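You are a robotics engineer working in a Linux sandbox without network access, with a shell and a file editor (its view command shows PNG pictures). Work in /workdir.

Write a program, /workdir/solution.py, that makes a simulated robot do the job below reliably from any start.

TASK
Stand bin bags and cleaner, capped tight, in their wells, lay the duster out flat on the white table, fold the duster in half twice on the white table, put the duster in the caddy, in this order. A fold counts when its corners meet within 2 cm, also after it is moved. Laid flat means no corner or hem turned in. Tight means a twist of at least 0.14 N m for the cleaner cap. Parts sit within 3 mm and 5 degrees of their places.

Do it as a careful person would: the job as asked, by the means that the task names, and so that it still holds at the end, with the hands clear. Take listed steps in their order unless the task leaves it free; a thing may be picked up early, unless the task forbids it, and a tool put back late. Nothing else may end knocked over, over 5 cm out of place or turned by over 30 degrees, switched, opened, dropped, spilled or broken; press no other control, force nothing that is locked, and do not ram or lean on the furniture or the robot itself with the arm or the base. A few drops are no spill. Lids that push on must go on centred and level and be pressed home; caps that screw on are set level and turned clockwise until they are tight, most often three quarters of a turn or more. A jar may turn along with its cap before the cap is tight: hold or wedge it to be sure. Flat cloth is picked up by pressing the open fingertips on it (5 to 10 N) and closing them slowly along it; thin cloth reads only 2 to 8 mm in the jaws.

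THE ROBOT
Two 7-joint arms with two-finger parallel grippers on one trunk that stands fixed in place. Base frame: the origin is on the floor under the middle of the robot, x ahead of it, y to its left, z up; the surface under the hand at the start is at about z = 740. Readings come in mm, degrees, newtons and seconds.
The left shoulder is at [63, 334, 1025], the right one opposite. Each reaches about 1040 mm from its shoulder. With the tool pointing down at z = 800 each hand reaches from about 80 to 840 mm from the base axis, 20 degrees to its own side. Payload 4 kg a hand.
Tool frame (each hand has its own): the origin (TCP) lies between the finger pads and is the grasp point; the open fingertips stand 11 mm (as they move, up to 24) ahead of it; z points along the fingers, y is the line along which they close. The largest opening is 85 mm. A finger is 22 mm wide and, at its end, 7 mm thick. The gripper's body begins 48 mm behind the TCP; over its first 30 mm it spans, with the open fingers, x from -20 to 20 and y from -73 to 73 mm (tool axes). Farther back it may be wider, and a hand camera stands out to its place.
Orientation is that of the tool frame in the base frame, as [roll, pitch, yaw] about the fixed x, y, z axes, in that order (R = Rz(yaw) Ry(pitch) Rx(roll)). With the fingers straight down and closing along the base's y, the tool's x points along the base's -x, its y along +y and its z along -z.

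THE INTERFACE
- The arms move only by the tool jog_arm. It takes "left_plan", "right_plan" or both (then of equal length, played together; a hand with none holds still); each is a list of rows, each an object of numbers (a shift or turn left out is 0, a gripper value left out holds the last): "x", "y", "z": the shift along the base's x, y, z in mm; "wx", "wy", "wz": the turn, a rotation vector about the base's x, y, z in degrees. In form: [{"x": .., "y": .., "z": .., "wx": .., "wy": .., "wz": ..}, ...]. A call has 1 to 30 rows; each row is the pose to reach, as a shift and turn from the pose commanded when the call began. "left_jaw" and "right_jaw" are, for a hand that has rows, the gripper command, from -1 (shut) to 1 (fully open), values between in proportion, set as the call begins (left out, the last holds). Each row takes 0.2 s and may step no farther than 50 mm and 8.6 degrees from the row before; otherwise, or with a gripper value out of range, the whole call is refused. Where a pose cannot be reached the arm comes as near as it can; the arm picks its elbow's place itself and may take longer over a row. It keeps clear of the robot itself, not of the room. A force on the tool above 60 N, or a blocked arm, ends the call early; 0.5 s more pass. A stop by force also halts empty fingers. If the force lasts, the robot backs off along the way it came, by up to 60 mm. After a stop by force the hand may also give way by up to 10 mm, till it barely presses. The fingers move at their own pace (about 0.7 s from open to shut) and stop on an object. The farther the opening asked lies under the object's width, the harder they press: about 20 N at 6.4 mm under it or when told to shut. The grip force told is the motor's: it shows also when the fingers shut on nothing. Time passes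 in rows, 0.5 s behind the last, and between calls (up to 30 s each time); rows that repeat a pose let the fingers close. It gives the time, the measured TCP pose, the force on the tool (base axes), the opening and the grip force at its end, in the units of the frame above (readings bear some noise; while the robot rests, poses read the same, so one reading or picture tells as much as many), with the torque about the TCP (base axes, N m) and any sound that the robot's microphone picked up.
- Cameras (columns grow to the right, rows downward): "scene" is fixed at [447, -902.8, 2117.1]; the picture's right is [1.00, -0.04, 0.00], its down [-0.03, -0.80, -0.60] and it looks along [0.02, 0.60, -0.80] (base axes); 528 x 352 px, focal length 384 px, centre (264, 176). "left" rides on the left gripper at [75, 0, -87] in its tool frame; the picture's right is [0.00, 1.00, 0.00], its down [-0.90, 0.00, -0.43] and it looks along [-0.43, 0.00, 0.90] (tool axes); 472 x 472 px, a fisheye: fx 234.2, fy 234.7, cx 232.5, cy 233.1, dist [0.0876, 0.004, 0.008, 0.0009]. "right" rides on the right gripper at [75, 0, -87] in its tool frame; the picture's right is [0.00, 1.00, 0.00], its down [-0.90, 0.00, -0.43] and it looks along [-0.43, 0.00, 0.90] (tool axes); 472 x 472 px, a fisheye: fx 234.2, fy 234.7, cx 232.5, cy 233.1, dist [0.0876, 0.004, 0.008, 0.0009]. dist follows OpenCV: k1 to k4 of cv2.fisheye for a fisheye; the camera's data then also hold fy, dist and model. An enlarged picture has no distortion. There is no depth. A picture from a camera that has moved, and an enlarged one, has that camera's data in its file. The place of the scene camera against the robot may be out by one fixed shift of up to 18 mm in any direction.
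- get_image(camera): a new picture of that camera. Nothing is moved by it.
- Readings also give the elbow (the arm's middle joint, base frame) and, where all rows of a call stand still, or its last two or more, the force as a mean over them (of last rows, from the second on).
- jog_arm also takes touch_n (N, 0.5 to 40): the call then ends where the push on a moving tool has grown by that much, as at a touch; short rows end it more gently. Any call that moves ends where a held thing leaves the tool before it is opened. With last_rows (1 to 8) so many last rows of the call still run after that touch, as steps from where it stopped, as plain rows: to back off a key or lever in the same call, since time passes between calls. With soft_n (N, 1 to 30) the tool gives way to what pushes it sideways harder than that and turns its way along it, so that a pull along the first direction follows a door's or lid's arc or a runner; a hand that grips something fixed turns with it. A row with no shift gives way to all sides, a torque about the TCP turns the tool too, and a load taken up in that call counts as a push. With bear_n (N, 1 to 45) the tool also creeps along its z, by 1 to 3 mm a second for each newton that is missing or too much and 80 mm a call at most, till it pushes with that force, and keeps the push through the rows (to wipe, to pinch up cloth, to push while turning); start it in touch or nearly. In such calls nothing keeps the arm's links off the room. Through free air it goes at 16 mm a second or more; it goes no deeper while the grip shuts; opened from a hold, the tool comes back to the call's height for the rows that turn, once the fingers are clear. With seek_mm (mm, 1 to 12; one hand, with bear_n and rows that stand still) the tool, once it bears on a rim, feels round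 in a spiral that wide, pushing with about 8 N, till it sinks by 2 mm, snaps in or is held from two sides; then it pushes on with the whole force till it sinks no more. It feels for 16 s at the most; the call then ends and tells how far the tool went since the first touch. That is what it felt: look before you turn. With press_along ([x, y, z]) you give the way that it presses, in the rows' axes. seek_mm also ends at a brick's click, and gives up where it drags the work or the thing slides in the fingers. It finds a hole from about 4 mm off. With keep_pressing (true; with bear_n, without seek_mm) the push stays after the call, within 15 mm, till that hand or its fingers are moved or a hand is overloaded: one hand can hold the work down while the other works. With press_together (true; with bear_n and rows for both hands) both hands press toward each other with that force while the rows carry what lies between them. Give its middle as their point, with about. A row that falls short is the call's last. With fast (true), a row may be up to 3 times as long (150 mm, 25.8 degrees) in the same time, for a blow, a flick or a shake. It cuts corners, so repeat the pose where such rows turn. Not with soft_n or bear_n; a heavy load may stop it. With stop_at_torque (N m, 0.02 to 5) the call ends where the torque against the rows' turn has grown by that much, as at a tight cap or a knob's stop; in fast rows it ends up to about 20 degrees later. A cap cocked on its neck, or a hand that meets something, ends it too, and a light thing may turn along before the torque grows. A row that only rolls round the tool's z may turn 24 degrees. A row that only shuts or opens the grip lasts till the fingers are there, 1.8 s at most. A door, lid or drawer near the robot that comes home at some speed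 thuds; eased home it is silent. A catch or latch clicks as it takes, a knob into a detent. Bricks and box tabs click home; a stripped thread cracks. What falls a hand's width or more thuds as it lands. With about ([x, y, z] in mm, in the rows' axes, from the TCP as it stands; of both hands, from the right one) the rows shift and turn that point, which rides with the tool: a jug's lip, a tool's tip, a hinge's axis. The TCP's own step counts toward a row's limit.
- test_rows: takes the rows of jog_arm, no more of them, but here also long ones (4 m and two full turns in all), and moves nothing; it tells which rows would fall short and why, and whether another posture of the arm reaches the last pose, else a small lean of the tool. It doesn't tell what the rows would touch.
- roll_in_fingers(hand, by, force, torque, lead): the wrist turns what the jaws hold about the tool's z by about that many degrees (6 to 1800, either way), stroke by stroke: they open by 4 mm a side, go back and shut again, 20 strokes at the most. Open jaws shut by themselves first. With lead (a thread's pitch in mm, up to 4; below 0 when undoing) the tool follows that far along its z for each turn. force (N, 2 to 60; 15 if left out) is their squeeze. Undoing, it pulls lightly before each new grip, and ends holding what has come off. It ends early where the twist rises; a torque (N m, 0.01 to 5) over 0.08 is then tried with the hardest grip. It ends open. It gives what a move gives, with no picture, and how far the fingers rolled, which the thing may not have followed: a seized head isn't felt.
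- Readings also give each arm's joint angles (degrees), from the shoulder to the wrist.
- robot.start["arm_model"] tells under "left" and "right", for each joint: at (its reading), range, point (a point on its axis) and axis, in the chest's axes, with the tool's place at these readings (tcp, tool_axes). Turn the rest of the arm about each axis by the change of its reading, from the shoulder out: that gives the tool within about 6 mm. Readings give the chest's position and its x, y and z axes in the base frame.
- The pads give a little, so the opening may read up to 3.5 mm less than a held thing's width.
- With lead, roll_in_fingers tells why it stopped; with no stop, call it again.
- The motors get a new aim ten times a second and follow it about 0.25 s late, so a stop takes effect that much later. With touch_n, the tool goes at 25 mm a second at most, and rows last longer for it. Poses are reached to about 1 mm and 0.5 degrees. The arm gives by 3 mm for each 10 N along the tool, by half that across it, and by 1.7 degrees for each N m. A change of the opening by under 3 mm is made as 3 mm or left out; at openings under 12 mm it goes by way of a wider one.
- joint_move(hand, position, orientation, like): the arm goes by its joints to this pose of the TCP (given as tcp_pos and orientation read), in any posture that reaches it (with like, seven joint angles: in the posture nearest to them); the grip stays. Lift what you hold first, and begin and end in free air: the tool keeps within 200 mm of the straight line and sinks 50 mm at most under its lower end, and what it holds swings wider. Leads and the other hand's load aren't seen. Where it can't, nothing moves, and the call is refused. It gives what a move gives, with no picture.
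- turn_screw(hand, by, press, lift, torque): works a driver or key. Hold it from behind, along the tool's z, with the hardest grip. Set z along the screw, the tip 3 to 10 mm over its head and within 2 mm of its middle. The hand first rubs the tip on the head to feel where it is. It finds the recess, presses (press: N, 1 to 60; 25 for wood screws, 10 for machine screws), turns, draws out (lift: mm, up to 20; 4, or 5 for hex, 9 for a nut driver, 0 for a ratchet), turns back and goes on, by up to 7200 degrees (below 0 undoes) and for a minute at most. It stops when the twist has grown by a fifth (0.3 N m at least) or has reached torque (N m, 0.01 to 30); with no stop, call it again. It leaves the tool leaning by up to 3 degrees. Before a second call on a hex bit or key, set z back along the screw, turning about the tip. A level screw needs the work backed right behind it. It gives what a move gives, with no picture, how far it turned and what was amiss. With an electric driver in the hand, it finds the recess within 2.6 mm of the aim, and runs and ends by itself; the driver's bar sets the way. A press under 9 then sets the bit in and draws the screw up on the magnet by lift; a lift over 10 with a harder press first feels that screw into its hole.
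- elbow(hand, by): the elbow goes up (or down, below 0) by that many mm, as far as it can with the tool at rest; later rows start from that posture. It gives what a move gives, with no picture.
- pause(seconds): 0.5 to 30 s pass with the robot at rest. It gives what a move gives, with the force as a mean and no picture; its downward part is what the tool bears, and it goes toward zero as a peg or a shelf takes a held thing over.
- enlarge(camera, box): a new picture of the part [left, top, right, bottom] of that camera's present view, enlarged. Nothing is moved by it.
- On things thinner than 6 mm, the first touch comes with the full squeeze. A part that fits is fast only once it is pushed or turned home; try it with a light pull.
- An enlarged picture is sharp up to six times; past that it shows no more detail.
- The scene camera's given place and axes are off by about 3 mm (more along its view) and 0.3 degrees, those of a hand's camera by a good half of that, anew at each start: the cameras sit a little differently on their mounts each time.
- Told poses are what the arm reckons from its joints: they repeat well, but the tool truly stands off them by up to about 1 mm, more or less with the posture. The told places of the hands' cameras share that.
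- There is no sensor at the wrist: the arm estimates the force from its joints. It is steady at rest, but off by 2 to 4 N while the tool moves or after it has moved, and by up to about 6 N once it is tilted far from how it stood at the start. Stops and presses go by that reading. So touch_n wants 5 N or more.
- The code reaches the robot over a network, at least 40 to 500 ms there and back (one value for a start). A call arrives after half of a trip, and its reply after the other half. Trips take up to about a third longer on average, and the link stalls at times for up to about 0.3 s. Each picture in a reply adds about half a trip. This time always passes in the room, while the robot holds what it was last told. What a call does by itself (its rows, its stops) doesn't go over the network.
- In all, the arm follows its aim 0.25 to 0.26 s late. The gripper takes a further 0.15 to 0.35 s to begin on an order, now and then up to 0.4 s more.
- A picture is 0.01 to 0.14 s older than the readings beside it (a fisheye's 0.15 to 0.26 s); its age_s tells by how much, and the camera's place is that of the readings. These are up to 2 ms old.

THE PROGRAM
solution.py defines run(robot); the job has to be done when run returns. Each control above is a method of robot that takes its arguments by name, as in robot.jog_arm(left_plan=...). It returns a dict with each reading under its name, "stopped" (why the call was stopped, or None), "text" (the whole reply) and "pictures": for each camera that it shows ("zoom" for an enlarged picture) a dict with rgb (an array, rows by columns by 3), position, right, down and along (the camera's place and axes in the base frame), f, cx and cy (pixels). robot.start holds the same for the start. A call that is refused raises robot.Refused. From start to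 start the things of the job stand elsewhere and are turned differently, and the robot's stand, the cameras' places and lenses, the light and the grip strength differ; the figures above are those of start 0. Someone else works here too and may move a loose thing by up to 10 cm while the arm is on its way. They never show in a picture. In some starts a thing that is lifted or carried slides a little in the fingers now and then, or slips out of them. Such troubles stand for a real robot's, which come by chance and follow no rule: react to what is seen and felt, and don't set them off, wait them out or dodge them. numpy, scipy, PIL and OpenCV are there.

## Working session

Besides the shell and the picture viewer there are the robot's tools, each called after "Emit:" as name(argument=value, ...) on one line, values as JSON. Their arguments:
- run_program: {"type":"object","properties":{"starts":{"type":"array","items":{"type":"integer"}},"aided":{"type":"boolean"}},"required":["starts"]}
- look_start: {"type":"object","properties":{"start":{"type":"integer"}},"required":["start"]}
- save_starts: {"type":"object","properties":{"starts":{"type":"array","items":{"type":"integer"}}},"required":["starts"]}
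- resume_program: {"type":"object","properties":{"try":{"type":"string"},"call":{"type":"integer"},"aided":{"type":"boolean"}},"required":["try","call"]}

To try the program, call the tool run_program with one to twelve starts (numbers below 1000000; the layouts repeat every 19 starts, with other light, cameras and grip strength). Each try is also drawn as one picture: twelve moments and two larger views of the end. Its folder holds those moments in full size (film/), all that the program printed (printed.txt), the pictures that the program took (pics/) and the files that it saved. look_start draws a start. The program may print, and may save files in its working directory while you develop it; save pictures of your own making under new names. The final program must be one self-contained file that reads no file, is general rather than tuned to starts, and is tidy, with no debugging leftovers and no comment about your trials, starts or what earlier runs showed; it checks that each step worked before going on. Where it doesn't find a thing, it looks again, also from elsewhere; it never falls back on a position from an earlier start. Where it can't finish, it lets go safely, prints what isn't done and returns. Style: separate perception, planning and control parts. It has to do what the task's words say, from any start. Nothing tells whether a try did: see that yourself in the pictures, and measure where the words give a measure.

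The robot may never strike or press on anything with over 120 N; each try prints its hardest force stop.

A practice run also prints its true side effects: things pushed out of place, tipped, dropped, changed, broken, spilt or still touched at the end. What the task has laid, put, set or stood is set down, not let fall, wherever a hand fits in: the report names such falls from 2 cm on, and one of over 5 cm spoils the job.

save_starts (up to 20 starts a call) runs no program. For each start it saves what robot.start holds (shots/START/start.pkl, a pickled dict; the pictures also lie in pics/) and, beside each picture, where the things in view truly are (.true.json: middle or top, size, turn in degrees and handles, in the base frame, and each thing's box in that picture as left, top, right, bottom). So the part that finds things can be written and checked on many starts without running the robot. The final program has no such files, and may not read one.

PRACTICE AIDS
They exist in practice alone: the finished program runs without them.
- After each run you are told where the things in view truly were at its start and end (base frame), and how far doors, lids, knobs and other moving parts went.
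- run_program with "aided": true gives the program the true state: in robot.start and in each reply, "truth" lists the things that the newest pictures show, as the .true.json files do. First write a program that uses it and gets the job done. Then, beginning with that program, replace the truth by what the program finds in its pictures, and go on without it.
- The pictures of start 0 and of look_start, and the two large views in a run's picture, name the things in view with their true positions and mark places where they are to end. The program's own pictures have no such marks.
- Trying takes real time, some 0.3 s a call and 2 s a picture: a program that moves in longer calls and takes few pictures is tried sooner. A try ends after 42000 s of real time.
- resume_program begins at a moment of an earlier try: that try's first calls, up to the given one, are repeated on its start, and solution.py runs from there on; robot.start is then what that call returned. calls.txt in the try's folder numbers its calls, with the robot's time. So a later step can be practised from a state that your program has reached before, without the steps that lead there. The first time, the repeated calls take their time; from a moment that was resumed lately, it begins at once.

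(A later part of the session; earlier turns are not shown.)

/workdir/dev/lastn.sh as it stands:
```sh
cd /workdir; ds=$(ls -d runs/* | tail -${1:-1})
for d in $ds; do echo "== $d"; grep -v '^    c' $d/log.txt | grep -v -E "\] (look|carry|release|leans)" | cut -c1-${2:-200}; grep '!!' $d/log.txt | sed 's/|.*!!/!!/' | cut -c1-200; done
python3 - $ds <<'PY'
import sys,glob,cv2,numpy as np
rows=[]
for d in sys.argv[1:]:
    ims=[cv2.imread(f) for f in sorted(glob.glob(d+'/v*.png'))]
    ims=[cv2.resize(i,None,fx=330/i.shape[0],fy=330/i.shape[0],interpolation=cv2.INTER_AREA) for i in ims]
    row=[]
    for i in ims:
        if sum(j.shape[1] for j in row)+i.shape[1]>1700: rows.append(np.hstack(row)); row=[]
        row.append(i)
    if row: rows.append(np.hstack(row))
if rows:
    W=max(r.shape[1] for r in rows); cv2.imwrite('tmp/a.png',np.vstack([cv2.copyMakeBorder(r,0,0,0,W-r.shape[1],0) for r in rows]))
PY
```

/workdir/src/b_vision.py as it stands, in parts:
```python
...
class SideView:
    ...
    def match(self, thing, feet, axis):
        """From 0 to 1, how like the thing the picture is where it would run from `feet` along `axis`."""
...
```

Emit:
resume_program(try="044_start1", call=226, aided=true)

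```text
start 1: the program ran to its end; ended at 580 s after 50 calls; force stops 0; side effects: bag roll on the floor; picture: runs/053_start1/film.png
truly, at the start (base frame, mm): cleaner bottle middle [336.0, -506.0, 810.0], turned 162.0 degrees; bin bag roll middle [316.0, -121.0, 800.0], turned 118.0 degrees; cleaner cap middle [328.0, -226.0, 750.0], turned -66.0 degrees; duster middle [457.0, 269.0, 761.0], its own corners [[342.0, 227.0, 769.0], [453.0, 182.0, 748.0], [472.0, 230.0, 788.0], [485.0, 421.0, 743.0]], 31% lying open; white table top [540.0, -60.0, 740.0], turned -90.0 degrees; caddy top [520.0, -330.0, 744.0], turned -90.0 degrees; rag middle [471.0, -829.0, 752.0], its own corners [[425.0, -764.0, 743.0], [420.0, -775.0, 749.0], [398.0, -780.0, 743.0], [413.0, -769.0, 758.0]], 31% lying open; order thirteen bag middle [660.0, -800.0, 868.0], turned -87.0 degrees; order fifteen bag middle [660.0, -925.0, 868.0], turned -85.0 degrees
truly, at the end (base frame, mm): cleaner bottle middle [336.0, -506.0, 810.0], turned 162.0 degrees; cleaner cap middle [328.0, -226.0, 750.0], turned -66.0 degrees; duster middle [486.0, 87.0, 754.0], its own corners [[438.0, 172.0, 743.0], [430.0, 172.0, 747.0], [429.0, 168.0, 755.0], [424.0, 146.0, 743.0]], 27% lying open; white table top [540.0, -60.0, 740.0], turned -90.0 degrees; caddy top [520.0, -330.0, 744.0], turned -90.0 degrees; caddy middle [520.0, -370.0, 762.0], turned -90.0 degrees
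```

Emit:
resume_program(try="044_start1", call=226, aided=true)

```text
start 1: the program ran to its end; ended at 561 s after 39 calls; force stops 0; side effects: bag roll on the floor; picture: runs/054_start1/film.png
truly, at the start (base frame, mm): cleaner bottle middle [336.0, -506.0, 810.0], turned 162.0 degrees; bin bag roll middle [316.0, -121.0, 800.0], turned 118.0 degrees; cleaner cap middle [328.0, -226.0, 750.0], turned -66.0 degrees; duster middle [457.0, 269.0, 761.0], its own corners [[342.0, 227.0, 769.0], [453.0, 182.0, 748.0], [472.0, 230.0, 788.0], [485.0, 421.0, 743.0]], 31% lying open; white table top [540.0, -60.0, 740.0], turned -90.0 degrees; caddy top [520.0, -330.0, 744.0], turned -90.0 degrees; rag middle [471.0, -829.0, 752.0], its own corners [[425.0, -764.0, 743.0], [420.0, -775.0, 749.0], [398.0, -780.0, 743.0], [413.0, -769.0, 758.0]], 31% lying open; order thirteen bag middle [660.0, -800.0, 868.0], turned -87.0 degrees; order fifteen bag middle [660.0, -925.0, 868.0], turned -85.0 degrees
truly, at the end (base frame, mm): cleaner bottle middle [336.0, -506.0, 810.0], turned 162.0 degrees; cleaner cap middle [328.0, -226.0, 750.0], turned -66.0 degrees; duster middle [495.0, 59.0, 753.0], its own corners [[423.0, 124.0, 743.0], [420.0, 128.0, 748.0], [415.0, 119.0, 754.0], [414.0, 94.0, 743.0]], 27% lying open; white table top [540.0, -60.0, 740.0], turned -90.0 degrees; caddy top [520.0, -330.0, 744.0], turned -90.0 degrees
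```

```bash
cd /workdir; sh dev/lastn.sh 3 150
```

```text
== runs/052_start1
[1 t=481 r=1] (0,0,z3) (11,35,z3) (12,36,z9) (2,27,z17) spread 38 top 44 c1 [417. 128.]
[1 t=481 r=1] VARIANT 0
[15 t=506 r=75] pinch {'right': ([494.0, 57.0], 90, 180, 4, 8.6)} [[419,159,743],[420,161,748],[413,149,759],[412,123,743]] open=0.24 top=789
[15 t=506 r=75]   pinched (0,0,z3) (7,36,z3) (8,38,z8) (1,26,z19) spread 39 top 49 c1 [412. 123.]
[16 t=508 r=93]   hung (0,0,z39) (-7,14,z32) (-2,27,z32) (-14,42,z51) spread 44 top 181 c1 [425. 109.]
[17 t=512 r=118]   laid (0,0,z4) (7,28,z5) (11,33,z9) (6,20,z21) spread 35 top 54 c1 [415. 139.]
[23 t=522 r=190] REHANG second 13 (0,0,z4) (7,28,z4) (11,33,z9) (3,16,z18) spread 35 top 43 c1 [414. 143.]
[36 t=540 r=256] pinch {'right': ([490.0, 65.0], 95, 185, 4, 8.6)} [[422,171,745],[426,176,750],[419,158,760],[415,143,744]] open=0.23 top=789
[36 t=540 r=256]   pinched (0,0,z4) (7,28,z5) (11,33,z10) (4,15,z20) spread 35 top 49 c1 [415. 143.]
[37 t=543 r=270]   hung (0,0,z31) (-2,30,z30) (4,48,z28) (-18,74,z60) spread 76 top 182 c1 [426. 101.]
[38 t=547 r=296]   laid (0,0,z5) (6,38,z4) (10,51,z8) (-5,24,z24) spread 52 top 54 c1 [411. 124.]
[44 t=557 r=367] REHANG second 35 (0,0,z5) (7,37,z3) (12,50,z8) (-3,23,z13) spread 51 top 44 c1 [410. 126.]
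== runs/053_start1
[1 t=481 r=2] (0,0,z3) (11,35,z3) (12,36,z9) (2,27,z17) spread 38 top 44 c1 [417. 128.]
[1 t=481 r=2] VARIANT 1
[15 t=508 r=116] pinch {'right': ([522.0, 85.0], -179, 271, 4, 13.0)} [[431,165,743],[431,166,749],[423,158,758],[419,131,743]] open=0.24 top=816
[15 t=508 r=116]   pinched (0,0,z3) (12,34,z3) (12,35,z9) (4,27,z18) spread 37 top 76 c1 [419. 131.]
[16 t=510 r=137]   hung (0,0,z35) (0,27,z56) (-8,24,z58) (-23,20,z60) spread 30 top 199 c1 [426. 147.]
[17 t=514 r=167]   laid (0,0,z3) (4,27,z4) (-3,22,z9) (-4,17,z22) spread 27 top 74 c1 [425. 144.]
[23 t=525 r=248] REHANG first 13 (0,0,z3) (5,27,z3) (-1,22,z8) (-1,18,z20) spread 27 top 37 c1 [424. 145.]
[35 t=549 r=320] pinch {'right': ([513.0, 96.0], 172, 262, 4, 11.2)} [[432,173,743],[426,168,748],[426,164,760],[427,146,743]] open=0.22 top=794
[35 t=549 r=320]   pinched (0,0,z3) (5,27,z3) (-1,22,z8) (-1,18,z20) spread 27 top 54 c1 [427. 146.]
[36 t=551 r=338]   hung (0,0,z24) (10,29,z47) (0,29,z47) (-13,30,z55) spread 33 top 189 c1 [430. 136.]
[37 t=555 r=363]   laid (0,0,z3) (14,26,z4) (6,26,z9) (4,22,z16) spread 30 top 62 c1 [422. 147.]
[43 t=566 r=437] REHANG first 13 (0,0,z3) (14,26,z3) (6,26,z7) (5,22,z15) spread 30 top 38 c1 [424. 146.]
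== runs/054_start1
[1 t=481 r=1] (0,0,z3) (11,35,z3) (12,36,z9) (2,27,z17) spread 38 top 44 c1 [417. 128.]
[1 t=481 r=1] VARIANT 2
[11 t=502 r=43]   pushed 12.8 (0,0,z3) (10,28,z2) (11,31,z5) (1,26,z17) spread 33 top 42 c1 [418. 123.]
[12 t=504 r=58]   pushed 22.4 (0,0,z7) (10,25,z2) (10,28,z5) (0,22,z16) spread 30 top 40 c1 [418. 117.]
[13 t=505 r=74]   pushed 32 (0,0,z8) (10,22,z2) (11,24,z5) (1,15,z19) spread 26 top 45 c1 [418. 111.]
[16 t=509 r=90] FENCE (0,0,z3) (10,28,z3) (10,35,z7) (3,26,z13) spread 36 top 39 c1 [415. 112.]
[26 t=536 r=123]   pushed 15.200000000000001 (0,0,z5) (10,26,z2) (10,31,z3) (2,26,z14) spread 33 top 38 c1 [415. 102.]
[27 t=538 r=134]   pushed 26.599999999999998 (0,0,z8) (9,23,z2) (10,29,z3) (2,22,z12) spread 31 top 37 c1 [417.  92.]
[28 t=539 r=142]   pushed 38 (0,0,z10) (8,22,z2) (8,28,z3) (2,18,z13) spread 29 top 46 c1 [418.  82.]
[31 t=542 r=158] FENCE (0,0,z3) (9,30,z3) (6,34,z8) (1,25,z14) spread 35 top 35 c1 [414.  94.]
```

View /workdir/tmp/a.png

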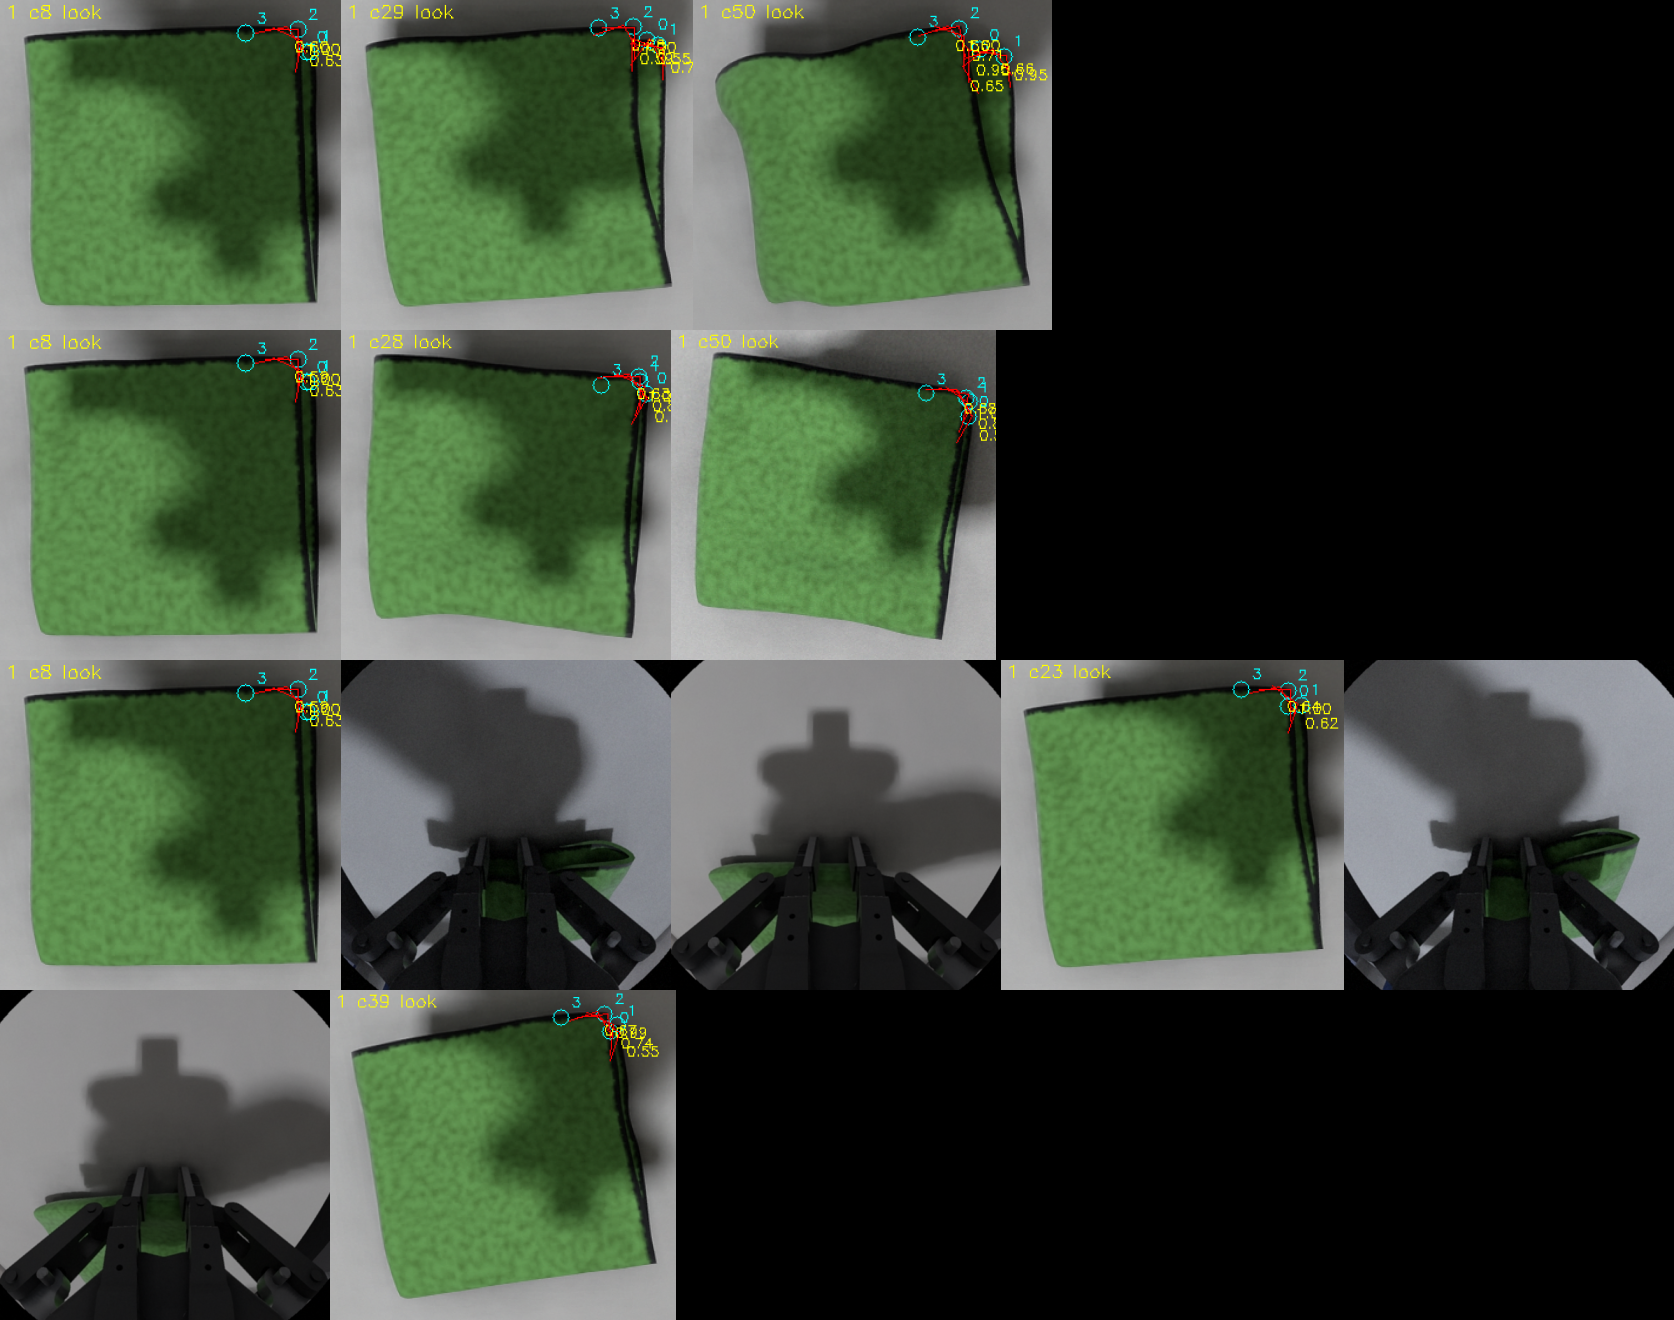

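```bash
cd /workdir && cat > dev/evo.py <<'EOF'
import sys,re,json,numpy as np
run,a,b=sys.argv[1],int(sys.argv[2]),int(sys.argv[3]); ids=[int(c) for c in sys.argv[4]]
for l in open(f'/workdir/runs/{run}/log.txt'):
    m=re.match(r'\s+c(\d+) t=\S+ jog_arm',l)
    if m and a<=int(m[1])<=b:
        C=np.array(json.loads(re.search(r'# (\S+)',l)[1]))[ids]; C[:,2]-=740
        r=re.search(r'\|r n=\d+ p=(\S+) f=(\S+) .*?o=(\S+)',l)
        print(m[1],r and (r[1],r[2],r[3]),C.tolist(),(C[2]-C[3]).tolist())
EOF
python3 dev/evo.py 046_start1 8 22 1230; echo; python3 dev/evo.py 050_start1 35 50 2103
```

```text
8 ('[460.5,-106.7,766.1]', '[0.1,-1.0,3.5]', '62.3') [[447, 168, 3], [445, 171, 8], [438, -126, 7], [444, -131, 6]] [-6, 5, 1]
9 ('[461.0,-106.3,763.9]', '[-0.7,1.2,4.3]', '62.3') [[447, 168, 3], [445, 171, 8], [438, -125, 8], [444, -131, 6]] [-6, 6, 2]
10 ('[460.8,-98.9,767.4]', '[-2.2,-2.3,5.2]', '44.6') [[449, 165, 3], [447, 168, 8], [439, -117, 20], [444, -117, 7]] [-5, 0, 13]
11 ('[460.8,-89.4,768.8]', '[-2.7,-0.4,7.2]', '26.6') [[449, 165, 3], [447, 168, 8], [439, -101, 20], [446, -97, 5]] [-7, -4, 15]
12 ('[461.2,-86.1,771.4]', '[-1.3,-2.7,12.1]', '9.7') [[449, 164, 3], [447, 168, 8], [440, -87, 20], [446, -84, 8]] [-6, -3, 12]
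13 ('[460.4,-81.7,778.7]', '[-1.5,-0.5,3.7]', '7.9') [[449, 164, 3], [447, 168, 8], [439, -82, 27], [445, -79, 16]] [-6, -3, 11]
15 ('[463.5,120.6,788.1]', '[1.5,-0.4,1.8]', '7.9') [[444, 153, 3], [442, 157, 8], [442, 119, 37], [449, 122, 25]] [-7, -3, 12]
17 ('[463.9,121.1,785.9]', '[2.7,-0.1,4.3]', '7.9') [[445, 153, 3], [443, 158, 8], [443, 120, 34], [449, 122, 22]] [-6, -2, 12]
18 ('[463.0,132.3,781.6]', '[-2.3,-0.5,-0.3]', '33.1') [[445, 152, 3], [443, 156, 8], [437, 129, 45], [446, 125, 38]] [-9, 4, 7]
19 ('[465.2,147.2,774.6]', '[-4.1,-1.9,6.1]', '57.6') [[446, 151, 2], [444, 155, 8], [439, 167, 38], [448, 139, 40]] [-9, 28, -2]
20 ('[466.6,160.0,768.2]', '[-3.2,-2.6,4.9]', '81.4') [[446, 152, 2], [444, 156, 8], [437, 176, 32], [448, 141, 40]] [-11, 35, -8]
21 ('[466.0,161.2,778.9]', '[-3.7,-0.6,-1.2]', '80.6') [[445, 153, 3], [443, 158, 8], [436, 181, 26], [446, 157, 38]] [-10, 24, -12]
22 ('[466.0,160.8,839.8]', '[-1.7,-1.0,-1.1]', '80.6') [[445, 153, 3], [442, 157, 8], [436, 183, 24], [445, 159, 37]] [-9, 24, -13]

35 ('[324.6,-149.1,766.0]', '[-1.8,-3.6,1.4]', '61.9') [[326, 123, 3], [335, 134, 13], [283, -152, 17], [302, -170, 3]] [-19, 18, 14]
36 ('[324.9,-149.2,763.4]', '[-0.3,-1.1,4.7]', '62.3') [[326, 123, 3], [335, 134, 13], [283, -152, 15], [303, -170, 3]] [-20, 18, 12]
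37 ('[324.0,-141.5,766.8]', '[-0.9,-1.2,4.1]', '44.3') [[329, 120, 3], [338, 131, 14], [282, -150, 21], [302, -159, 4]] [-20, 9, 17]
38 ('[324.9,-133.5,768.3]', '[-2.7,-0.9,9.4]', '24.8') [[329, 120, 3], [338, 131, 14], [283, -145, 28], [303, -139, 3]] [-20, -6, 25]
39 ('[325.3,-128.1,768.1]', '[-2.7,-2.5,6.3]', '6.8') [[329, 121, 3], [338, 131, 13], [284, -128, 36], [304, -124, 4]] [-20, -4, 32]
40 ('[325.0,-123.8,777.7]', '[-0.7,-1.8,-1.8]', '6.5') [[329, 122, 3], [338, 132, 13], [284, -122, 46], [304, -119, 14]] [-20, -3, 32]
42 ('[351.3,69.4,790.1]', '[-1.6,0.7,3.0]', '6.5') [[329, 122, 3], [336, 132, 12], [313, 78, 60], [331, 72, 25]] [-18, 6, 35]
44 ('[350.6,69.9,786.8]', '[-1.9,0.5,4.2]', '6.5') [[329, 117, 3], [336, 127, 12], [313, 79, 57], [330, 73, 22]] [-17, 6, 35]
45 ('[350.7,69.2,785.3]', '[-2.7,0.0,2.8]', '6.5') [[330, 116, 3], [336, 127, 12], [314, 79, 55], [330, 72, 20]] [-16, 7, 35]
46 ('[351.2,82.0,782.1]', '[-3.0,-1.9,2.4]', '33.5') [[332, 117, 3], [339, 127, 13], [314, 100, 48], [327, 78, 43]] [-13, 22, 5]
47 ('[354.1,96.0,775.3]', '[-2.4,-3.0,5.7]', '57.2') [[334, 118, 3], [340, 128, 11], [319, 122, 31], [329, 93, 39]] [-10, 29, -8]
48 ('[354.6,108.3,768.1]', '[0.0,-3.6,5.5]', '80.6') [[333, 117, 3], [339, 127, 7], [318, 127, 14], [330, 95, 39]] [-12, 32, -25]
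49 ('[354.4,109.8,779.5]', '[-2.2,-0.8,-1.6]', '79.9') [[333, 119, 3], [339, 130, 8], [318, 130, 12], [330, 106, 39]] [-12, 24, -27]
50 ('[354.3,109.0,840.8]', '[-1.6,2.0,-0.4]', '79.9') [[332, 120, 3], [339, 130, 7], [318, 131, 12], [329, 109, 38]] [-11, 22, -26]
```

```bash
cd /workdir && python3 -c "
import cv2,numpy as np,glob
fs=['runs/046_start1/v014_pinched.png','runs/046_start1/v016_held.png']+glob.glob('runs/050_start1/v*held2.png')+glob.glob('runs/051_start1/v*held2.png')
print(fs)
ims=[cv2.convertScaleAbs(cv2.resize(cv2.imread(f)[150:340,40:340],None,fx=2.6,fy=2.6,interpolation=cv2.INTER_CUBIC),alpha=2.0) for f in fs]
cv2.imwrite('tmp/a.png',np.vstack([np.hstack(ims[:2]),np.hstack(ims[2:])]))"
```

```text
['runs/046_start1/v014_pinched.png', 'runs/046_start1/v016_held.png', 'runs/050_start1/v043_held2.png', 'runs/051_start1/v029_held2.png']
```

View /workdir/tmp/a.png

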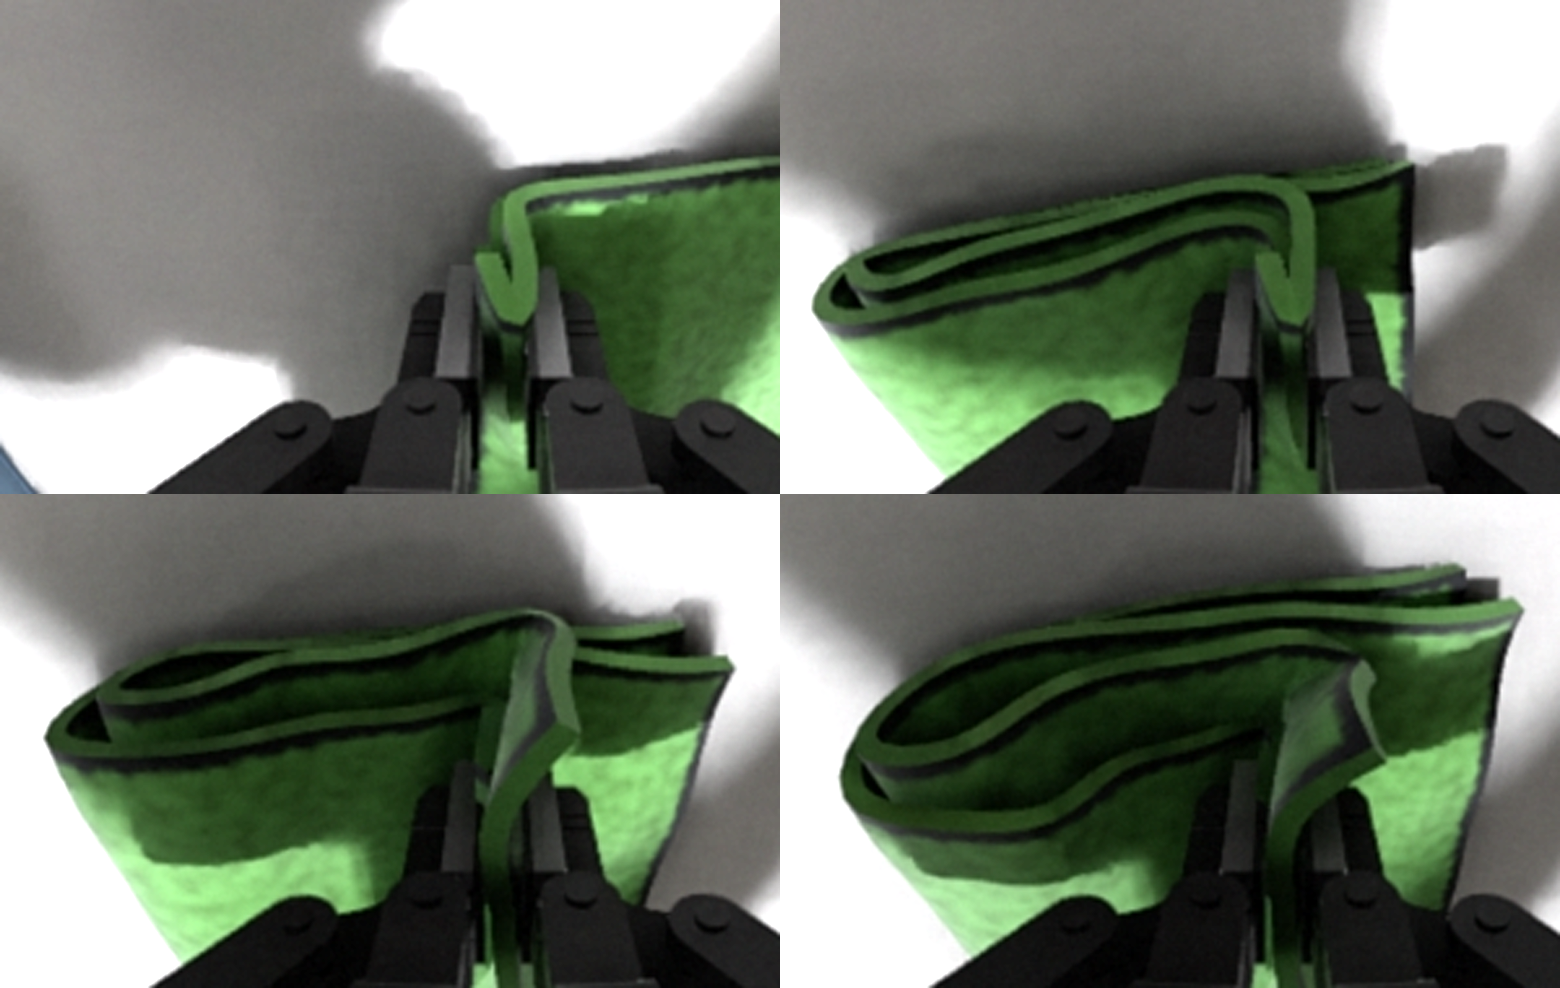

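```bash
cd /workdir && ls && wc -l src/*.py dev/*.py && cat src/a_geometry.py src/c_cloth_vision.py
```

```text
dev
mont.py
pics
runs
shots
solution.py
src
start0
tmp
   144 src/a_geometry.py
   293 src/b_vision.py
   128 src/c_cloth_vision.py
   166 src/e_planning.py
   189 src/f_cloth_planning.py
   170 src/g_control.py
   449 src/h_things.py
   245 src/i_duster.py
   177 dev/common.py
    36 dev/devrig.py
     8 dev/evo.py
    84 dev/exp1.py
   107 dev/exp2.py
   110 dev/exp3.py
    61 dev/exp4.py
    19 dev/exp5.py
    31 dev/exp6.py
    10 dev/head.py
   149 dev/lib.py
     9 dev/mont.py
    24 dev/pinches.py
    25 dev/viz.py
  2634 total
"""Pack the cleaning caddy: bin bags, capped cleaner, and the duster laid out and folded twice.

Parts: geometry, perception (pictures to places), planning (places to poses),
control (poses to robot calls) and the job itself.  Lengths are mm, angles degrees.
"""
import math
from dataclasses import dataclass, field, replace
from functools import cached_property
from itertools import product

import cv2
import numpy as np
from scipy import ndimage, optimize, signal
from scipy.spatial.transform import Rotation

# ======================================================================
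# Geometry
# ======================================================================

HANDS = ("left", "right")
TABLE_Z = 740.0
TABLE_SIZE = np.array([580.0, 1200.0])
FINGERS_DOWN = np.diag([-1.0, 1.0, -1.0])


def vec(*values):
    return np.array(values, float)


def at_height(point, z):
    return vec(point[0], point[1], z)


def norm(v):
    return float(np.linalg.norm(v))


def unit(v):
    return np.asarray(v, float) / max(norm(v), 1e-9)


def heading(v):
    return math.degrees(math.atan2(v[1], v[0]))


def direction(angle):
    return vec(math.cos(math.radians(angle)), math.sin(math.radians(angle)))


def wrap(angle, period=360.0):
    return (angle + period / 2) % period - period / 2


def cross2(a, b):
    return a[0] * b[1] - a[1] * b[0]


def left_of(v):
    return vec(-v[1], v[0])


def turn_matrix(rotvec):
    return Rotation.from_rotvec(rotvec, degrees=True).as_matrix()


def turn_between(start, end):
    return Rotation.from_matrix(end @ start.T).as_rotvec(degrees=True)


@dataclass
class Pose:
    """A tool pose: fingers down, turned by `yaw`, their tips then swung out by `lean` (x, y)."""
    point: np.ndarray
    yaw: float
    lean: np.ndarray = field(default_factory=lambda: np.zeros(2))

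    @property
    def axes(self):
        swing = turn_matrix([self.lean[1], -self.lean[0], 0.0])
        return swing @ turn_matrix([0.0, 0.0, self.yaw]) @ FINGERS_DOWN

    def shifted(self, x=0.0, y=0.0, z=0.0):
        return replace(self, point=self.point + vec(x, y, z))

    def at(self, z):
        return replace(self, point=at_height(self.point, z))

    def backed(self, distance):
        return replace(self, point=self.point - self.axes[:, 2] * distance)

    def toward(self, other, share):
        return Pose(self.point + (other.point - self.point) * share,
                    self.yaw + (other.yaw - self.yaw) * share,
                    self.lean + (other.lean - self.lean) * share)

    @staticmethod
    def from_axes(point, axes, yaw_near):
        along = axes[:, 2]
        lean = unit(along[:2]) * math.degrees(math.acos(np.clip(-along[2], -1, 1)))
        level = turn_matrix([-lean[1], lean[0], 0.0]) @ axes
        return Pose(point, yaw_near + wrap(heading(level[:, 1]) - 90 - yaw_near), lean)


class Camera:
    """Projection of one picture, pinhole or fisheye."""

    def __init__(self, data):
        self.rgb = data.get("rgb")
        self.position = np.asarray(data["position"], float)
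        self.axes = np.array([data["right"], data["down"], data["along"]], float)
        self.focal = vec(data["f"], data.get("fy", data["f"]))
        self.centre = vec(data["cx"], data["cy"])
        self.dist = np.asarray(data["dist"], float) if data.get("model") == "fisheye" else None

    def _fisheye_radius(self, angle):
        return angle * (1 + sum(k * angle ** (2 * i + 2) for i, k in enumerate(self.dist)))

    def project(self, points):
        local = (np.asarray(points, float) - self.position) @ self.axes.T
        if self.dist is None:
            scale = 1 / np.maximum(local[..., 2], 1e-6)
        else:
            radius = np.hypot(local[..., 0], local[..., 1]) + 1e-9
            scale = self._fisheye_radius(np.arctan2(radius, local[..., 2])) / radius
        return self.centre + self.focal * local[..., :2] * scale[..., None] + PIXEL_SHIFT

    def rays(self, pixels):
        flat = (np.asarray(pixels, float) - PIXEL_SHIFT - self.centre) / self.focal
        depth = np.ones(flat.shape[:-1])
        if self.dist is not None:
            radius = np.linalg.norm(flat, axis=-1) + 1e-9
            angles = np.linspace(0, 1.5, 600)
            angle = np.interp(radius, self._fisheye_radius(angles), angles)
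            flat, depth = flat * (np.sin(angle) / radius)[..., None], np.cos(angle)
        rays = np.concatenate([flat, depth[..., None]], -1) @ self.axes
        return rays / np.linalg.norm(rays, axis=-1, keepdims=True)

    def slide(self, point, z):
        """The place at height z that lies on the same line of sight as `point`."""
        ray = np.asarray(point, float) - self.position
        return self.position + ray * ((z - self.position[2]) / ray[..., 2:3])


PIXEL_SHIFT = -0.5


# ----------------------------------------------------------------------
# The duster
# ----------------------------------------------------------------------

DUSTER_SIDE = 292.0
RUN_STEP = 2.0


@dataclass
class Corner:
    """A corner of the duster: its tip, the headings of its two hems and how clearly it shows."""
    tip: np.ndarray
    hems: tuple
    score: float

    @property
    def inward(self):
        return unit(direction(self.hems[0]) + direction(self.hems[1]))


class ClothView(TopView):
    """The duster's green, its dark hem and its outline in a top view."""

    def __init__(self, cameras, centre, half, z, step):
        super().__init__(cameras, centre, half, z, step)
        red, green, blue = np.moveaxis(self.blur(self.rgb, 0.7), -1, 0)
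        tint = (green - np.maximum(red, blue)) / (green + 8)
        self.green = (tint > 0.13) & (red > blue - 0.12 * green) & self.seen
        self.green = self.morph(self.green, cv2.MORPH_OPEN, 3)
        around = self.morph(green, cv2.MORPH_CLOSE, 9)
        darkness = (around - green) / (around + 4)
        greyness = np.clip((0.42 - tint) / 0.2, 0, 1)
        near_green = self.morph(self.green, cv2.MORPH_DILATE, 13)
        self.hem = np.clip((darkness - 0.12) / 0.25, 0, 1) * greyness * near_green * self.seen
        self.mask = largest_patch(self.morph(self.green | (self.hem > 0.5), cv2.MORPH_CLOSE, 5))

    @property
    def area(self):
        return self.mask.sum() * self.step ** 2

    def outline(self):
        return resampled(self.outline_of(self.mask), RUN_STEP)

    @cached_property
    def corners(self):
        """The places where two hems end in a right angle round green cloth, the clearest first."""
        seeds = self.place(np.argwhere((self.hem > 0.4) & self.morph(self.mask, cv2.MORPH_DILATE, 7)))
        if not len(seeds):
            return []
        headings = np.arange(0, 360, 6)
        spokes = np.array([direction(a) for a in headings])

        def along(image, radii):
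            return self.sample(image, seeds[:, None, None] + spokes[None, :, None] * radii[:, None])

        hem = self.blur(self.morph(self.hem, cv2.MORPH_DILATE, 2), 0.6)
        stretches = along(hem, np.linspace(3, 19, 9)).reshape(len(seeds), -1, 3, 3).mean(-1)
        arm = 0.5 * (stretches.min(-1) + stretches.mean(-1))
        onward = np.roll(along(hem, np.linspace(6, 14, 4)).mean(-1), len(headings) // 2, axis=1)
        fill = along(self.green & (self.hem < 0.3), np.linspace(8, 16, 3)).mean(-1)
        best = np.full(len(seeds), -1.0)
        best_hems = np.zeros((len(seeds), 2))
        for gap in range(10, 21):
            inside = np.mean([np.roll(fill, -k, axis=1) for k in range(4, gap - 3)], axis=0)
            score = (np.minimum(arm, np.roll(arm, -gap, axis=1)) * inside
                     - 0.5 * np.maximum(onward, np.roll(onward, -gap, axis=1))
                     - 0.25 * ((gap - 15) / 5) ** 2)
            first = score.argmax(1)
            better = score.max(1) > best
            best[better] = score.max(1)[better]
            best_hems[better] = np.stack([headings[first], headings[first] + 6 * gap], 1)[better]
        found = []
        for i in np.argsort(-best):
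            if best[i] < 0.5:
                break
            if all(norm(seeds[i] - other.tip[:2]) > 6 for other in found):
                found.append(Corner(at_height(seeds[i], self.z), tuple(best_hems[i]), float(best[i])))
        return found

    def corners_near(self, place, inward, reach):
        """The tips of the clear corners within `reach` of the place that open toward `inward`."""
        return [corner.tip[:2] for corner in self.corners
                if norm(corner.tip[:2] - place[:2]) < reach and corner.inward @ unit(inward) > 0.8]

    def flat_corners(self):
        """The four corners, anticlockwise from the near right one, if the duster lies flat; else None."""
        outline = self.outline()
        if self.area < 0.96 * DUSTER_SIDE ** 2 or sum(map(len, self.hem_runs())) < 0.94 * len(outline):
            return None
        turn = wrap(cv2.minAreaRect(outline.astype(np.float32))[2], 90)
        corners = []
        for inward in (direction(turn + angle) for angle in (45, 135, -135, -45)):
            corners += self.corners_near(outline[np.argmin(outline @ inward)], inward, 10)[:1]
        sides = np.linalg.norm(np.roll(corners, 1, axis=0) - corners, axis=-1)
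        return np.array(corners) if len(corners) == 4 and np.abs(sides - DUSTER_SIDE).max() < 14 else None

    def hem_runs(self):
        """The stretches of hem that lie on the outline without a kink, each with the cloth on its left."""
        outline = self.outline()
        if len(outline) < 60:
            return []
        outline = ndimage.gaussian_filter1d(outline, 1.5, axis=0, mode="wrap")
        ahead, behind = np.roll(outline, -6, axis=0) - outline, outline - np.roll(outline, 6, axis=0)
        bend = np.abs(np.arctan2(cross2(behind.T, ahead.T), (behind * ahead).sum(1)))
        kink = (bend > math.radians(38)) & (bend == ndimage.maximum_filter1d(bend, 9, mode="wrap"))
        dark = self.sample(self.morph(self.hem, cv2.MORPH_DILATE, 7), outline)
        hem = ndimage.median_filter(dark, 7, mode="wrap") > 0.4
        breaks = np.flatnonzero(kink | ~hem)
        if not len(breaks):
            return []
        twice = np.vstack([outline, outline])
        ends = np.append(breaks[1:], breaks[0] + len(outline))
        return sorted((twice[start:end + 1] for start, end in zip(breaks, ends) if end - start > 15),
                      key=len, reverse=True)


def resampled(loop, step):
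    """The closed line, anticlockwise, with its points `step` apart."""
    if len(loop) < 3:
        return loop
    if cv2.contourArea(loop.astype(np.float32), oriented=True) < 0:
        loop = loop[::-1]
    loop = ndimage.gaussian_filter1d(loop, 1.5, axis=0, mode="wrap")
    loop = np.vstack([loop, loop[:1]])
    lengths = np.append(0, np.cumsum(np.linalg.norm(np.diff(loop, axis=0), axis=1)))
    return np.column_stack([np.interp(np.arange(0, lengths[-1], step), lengths, part) for part in loop.T])
```

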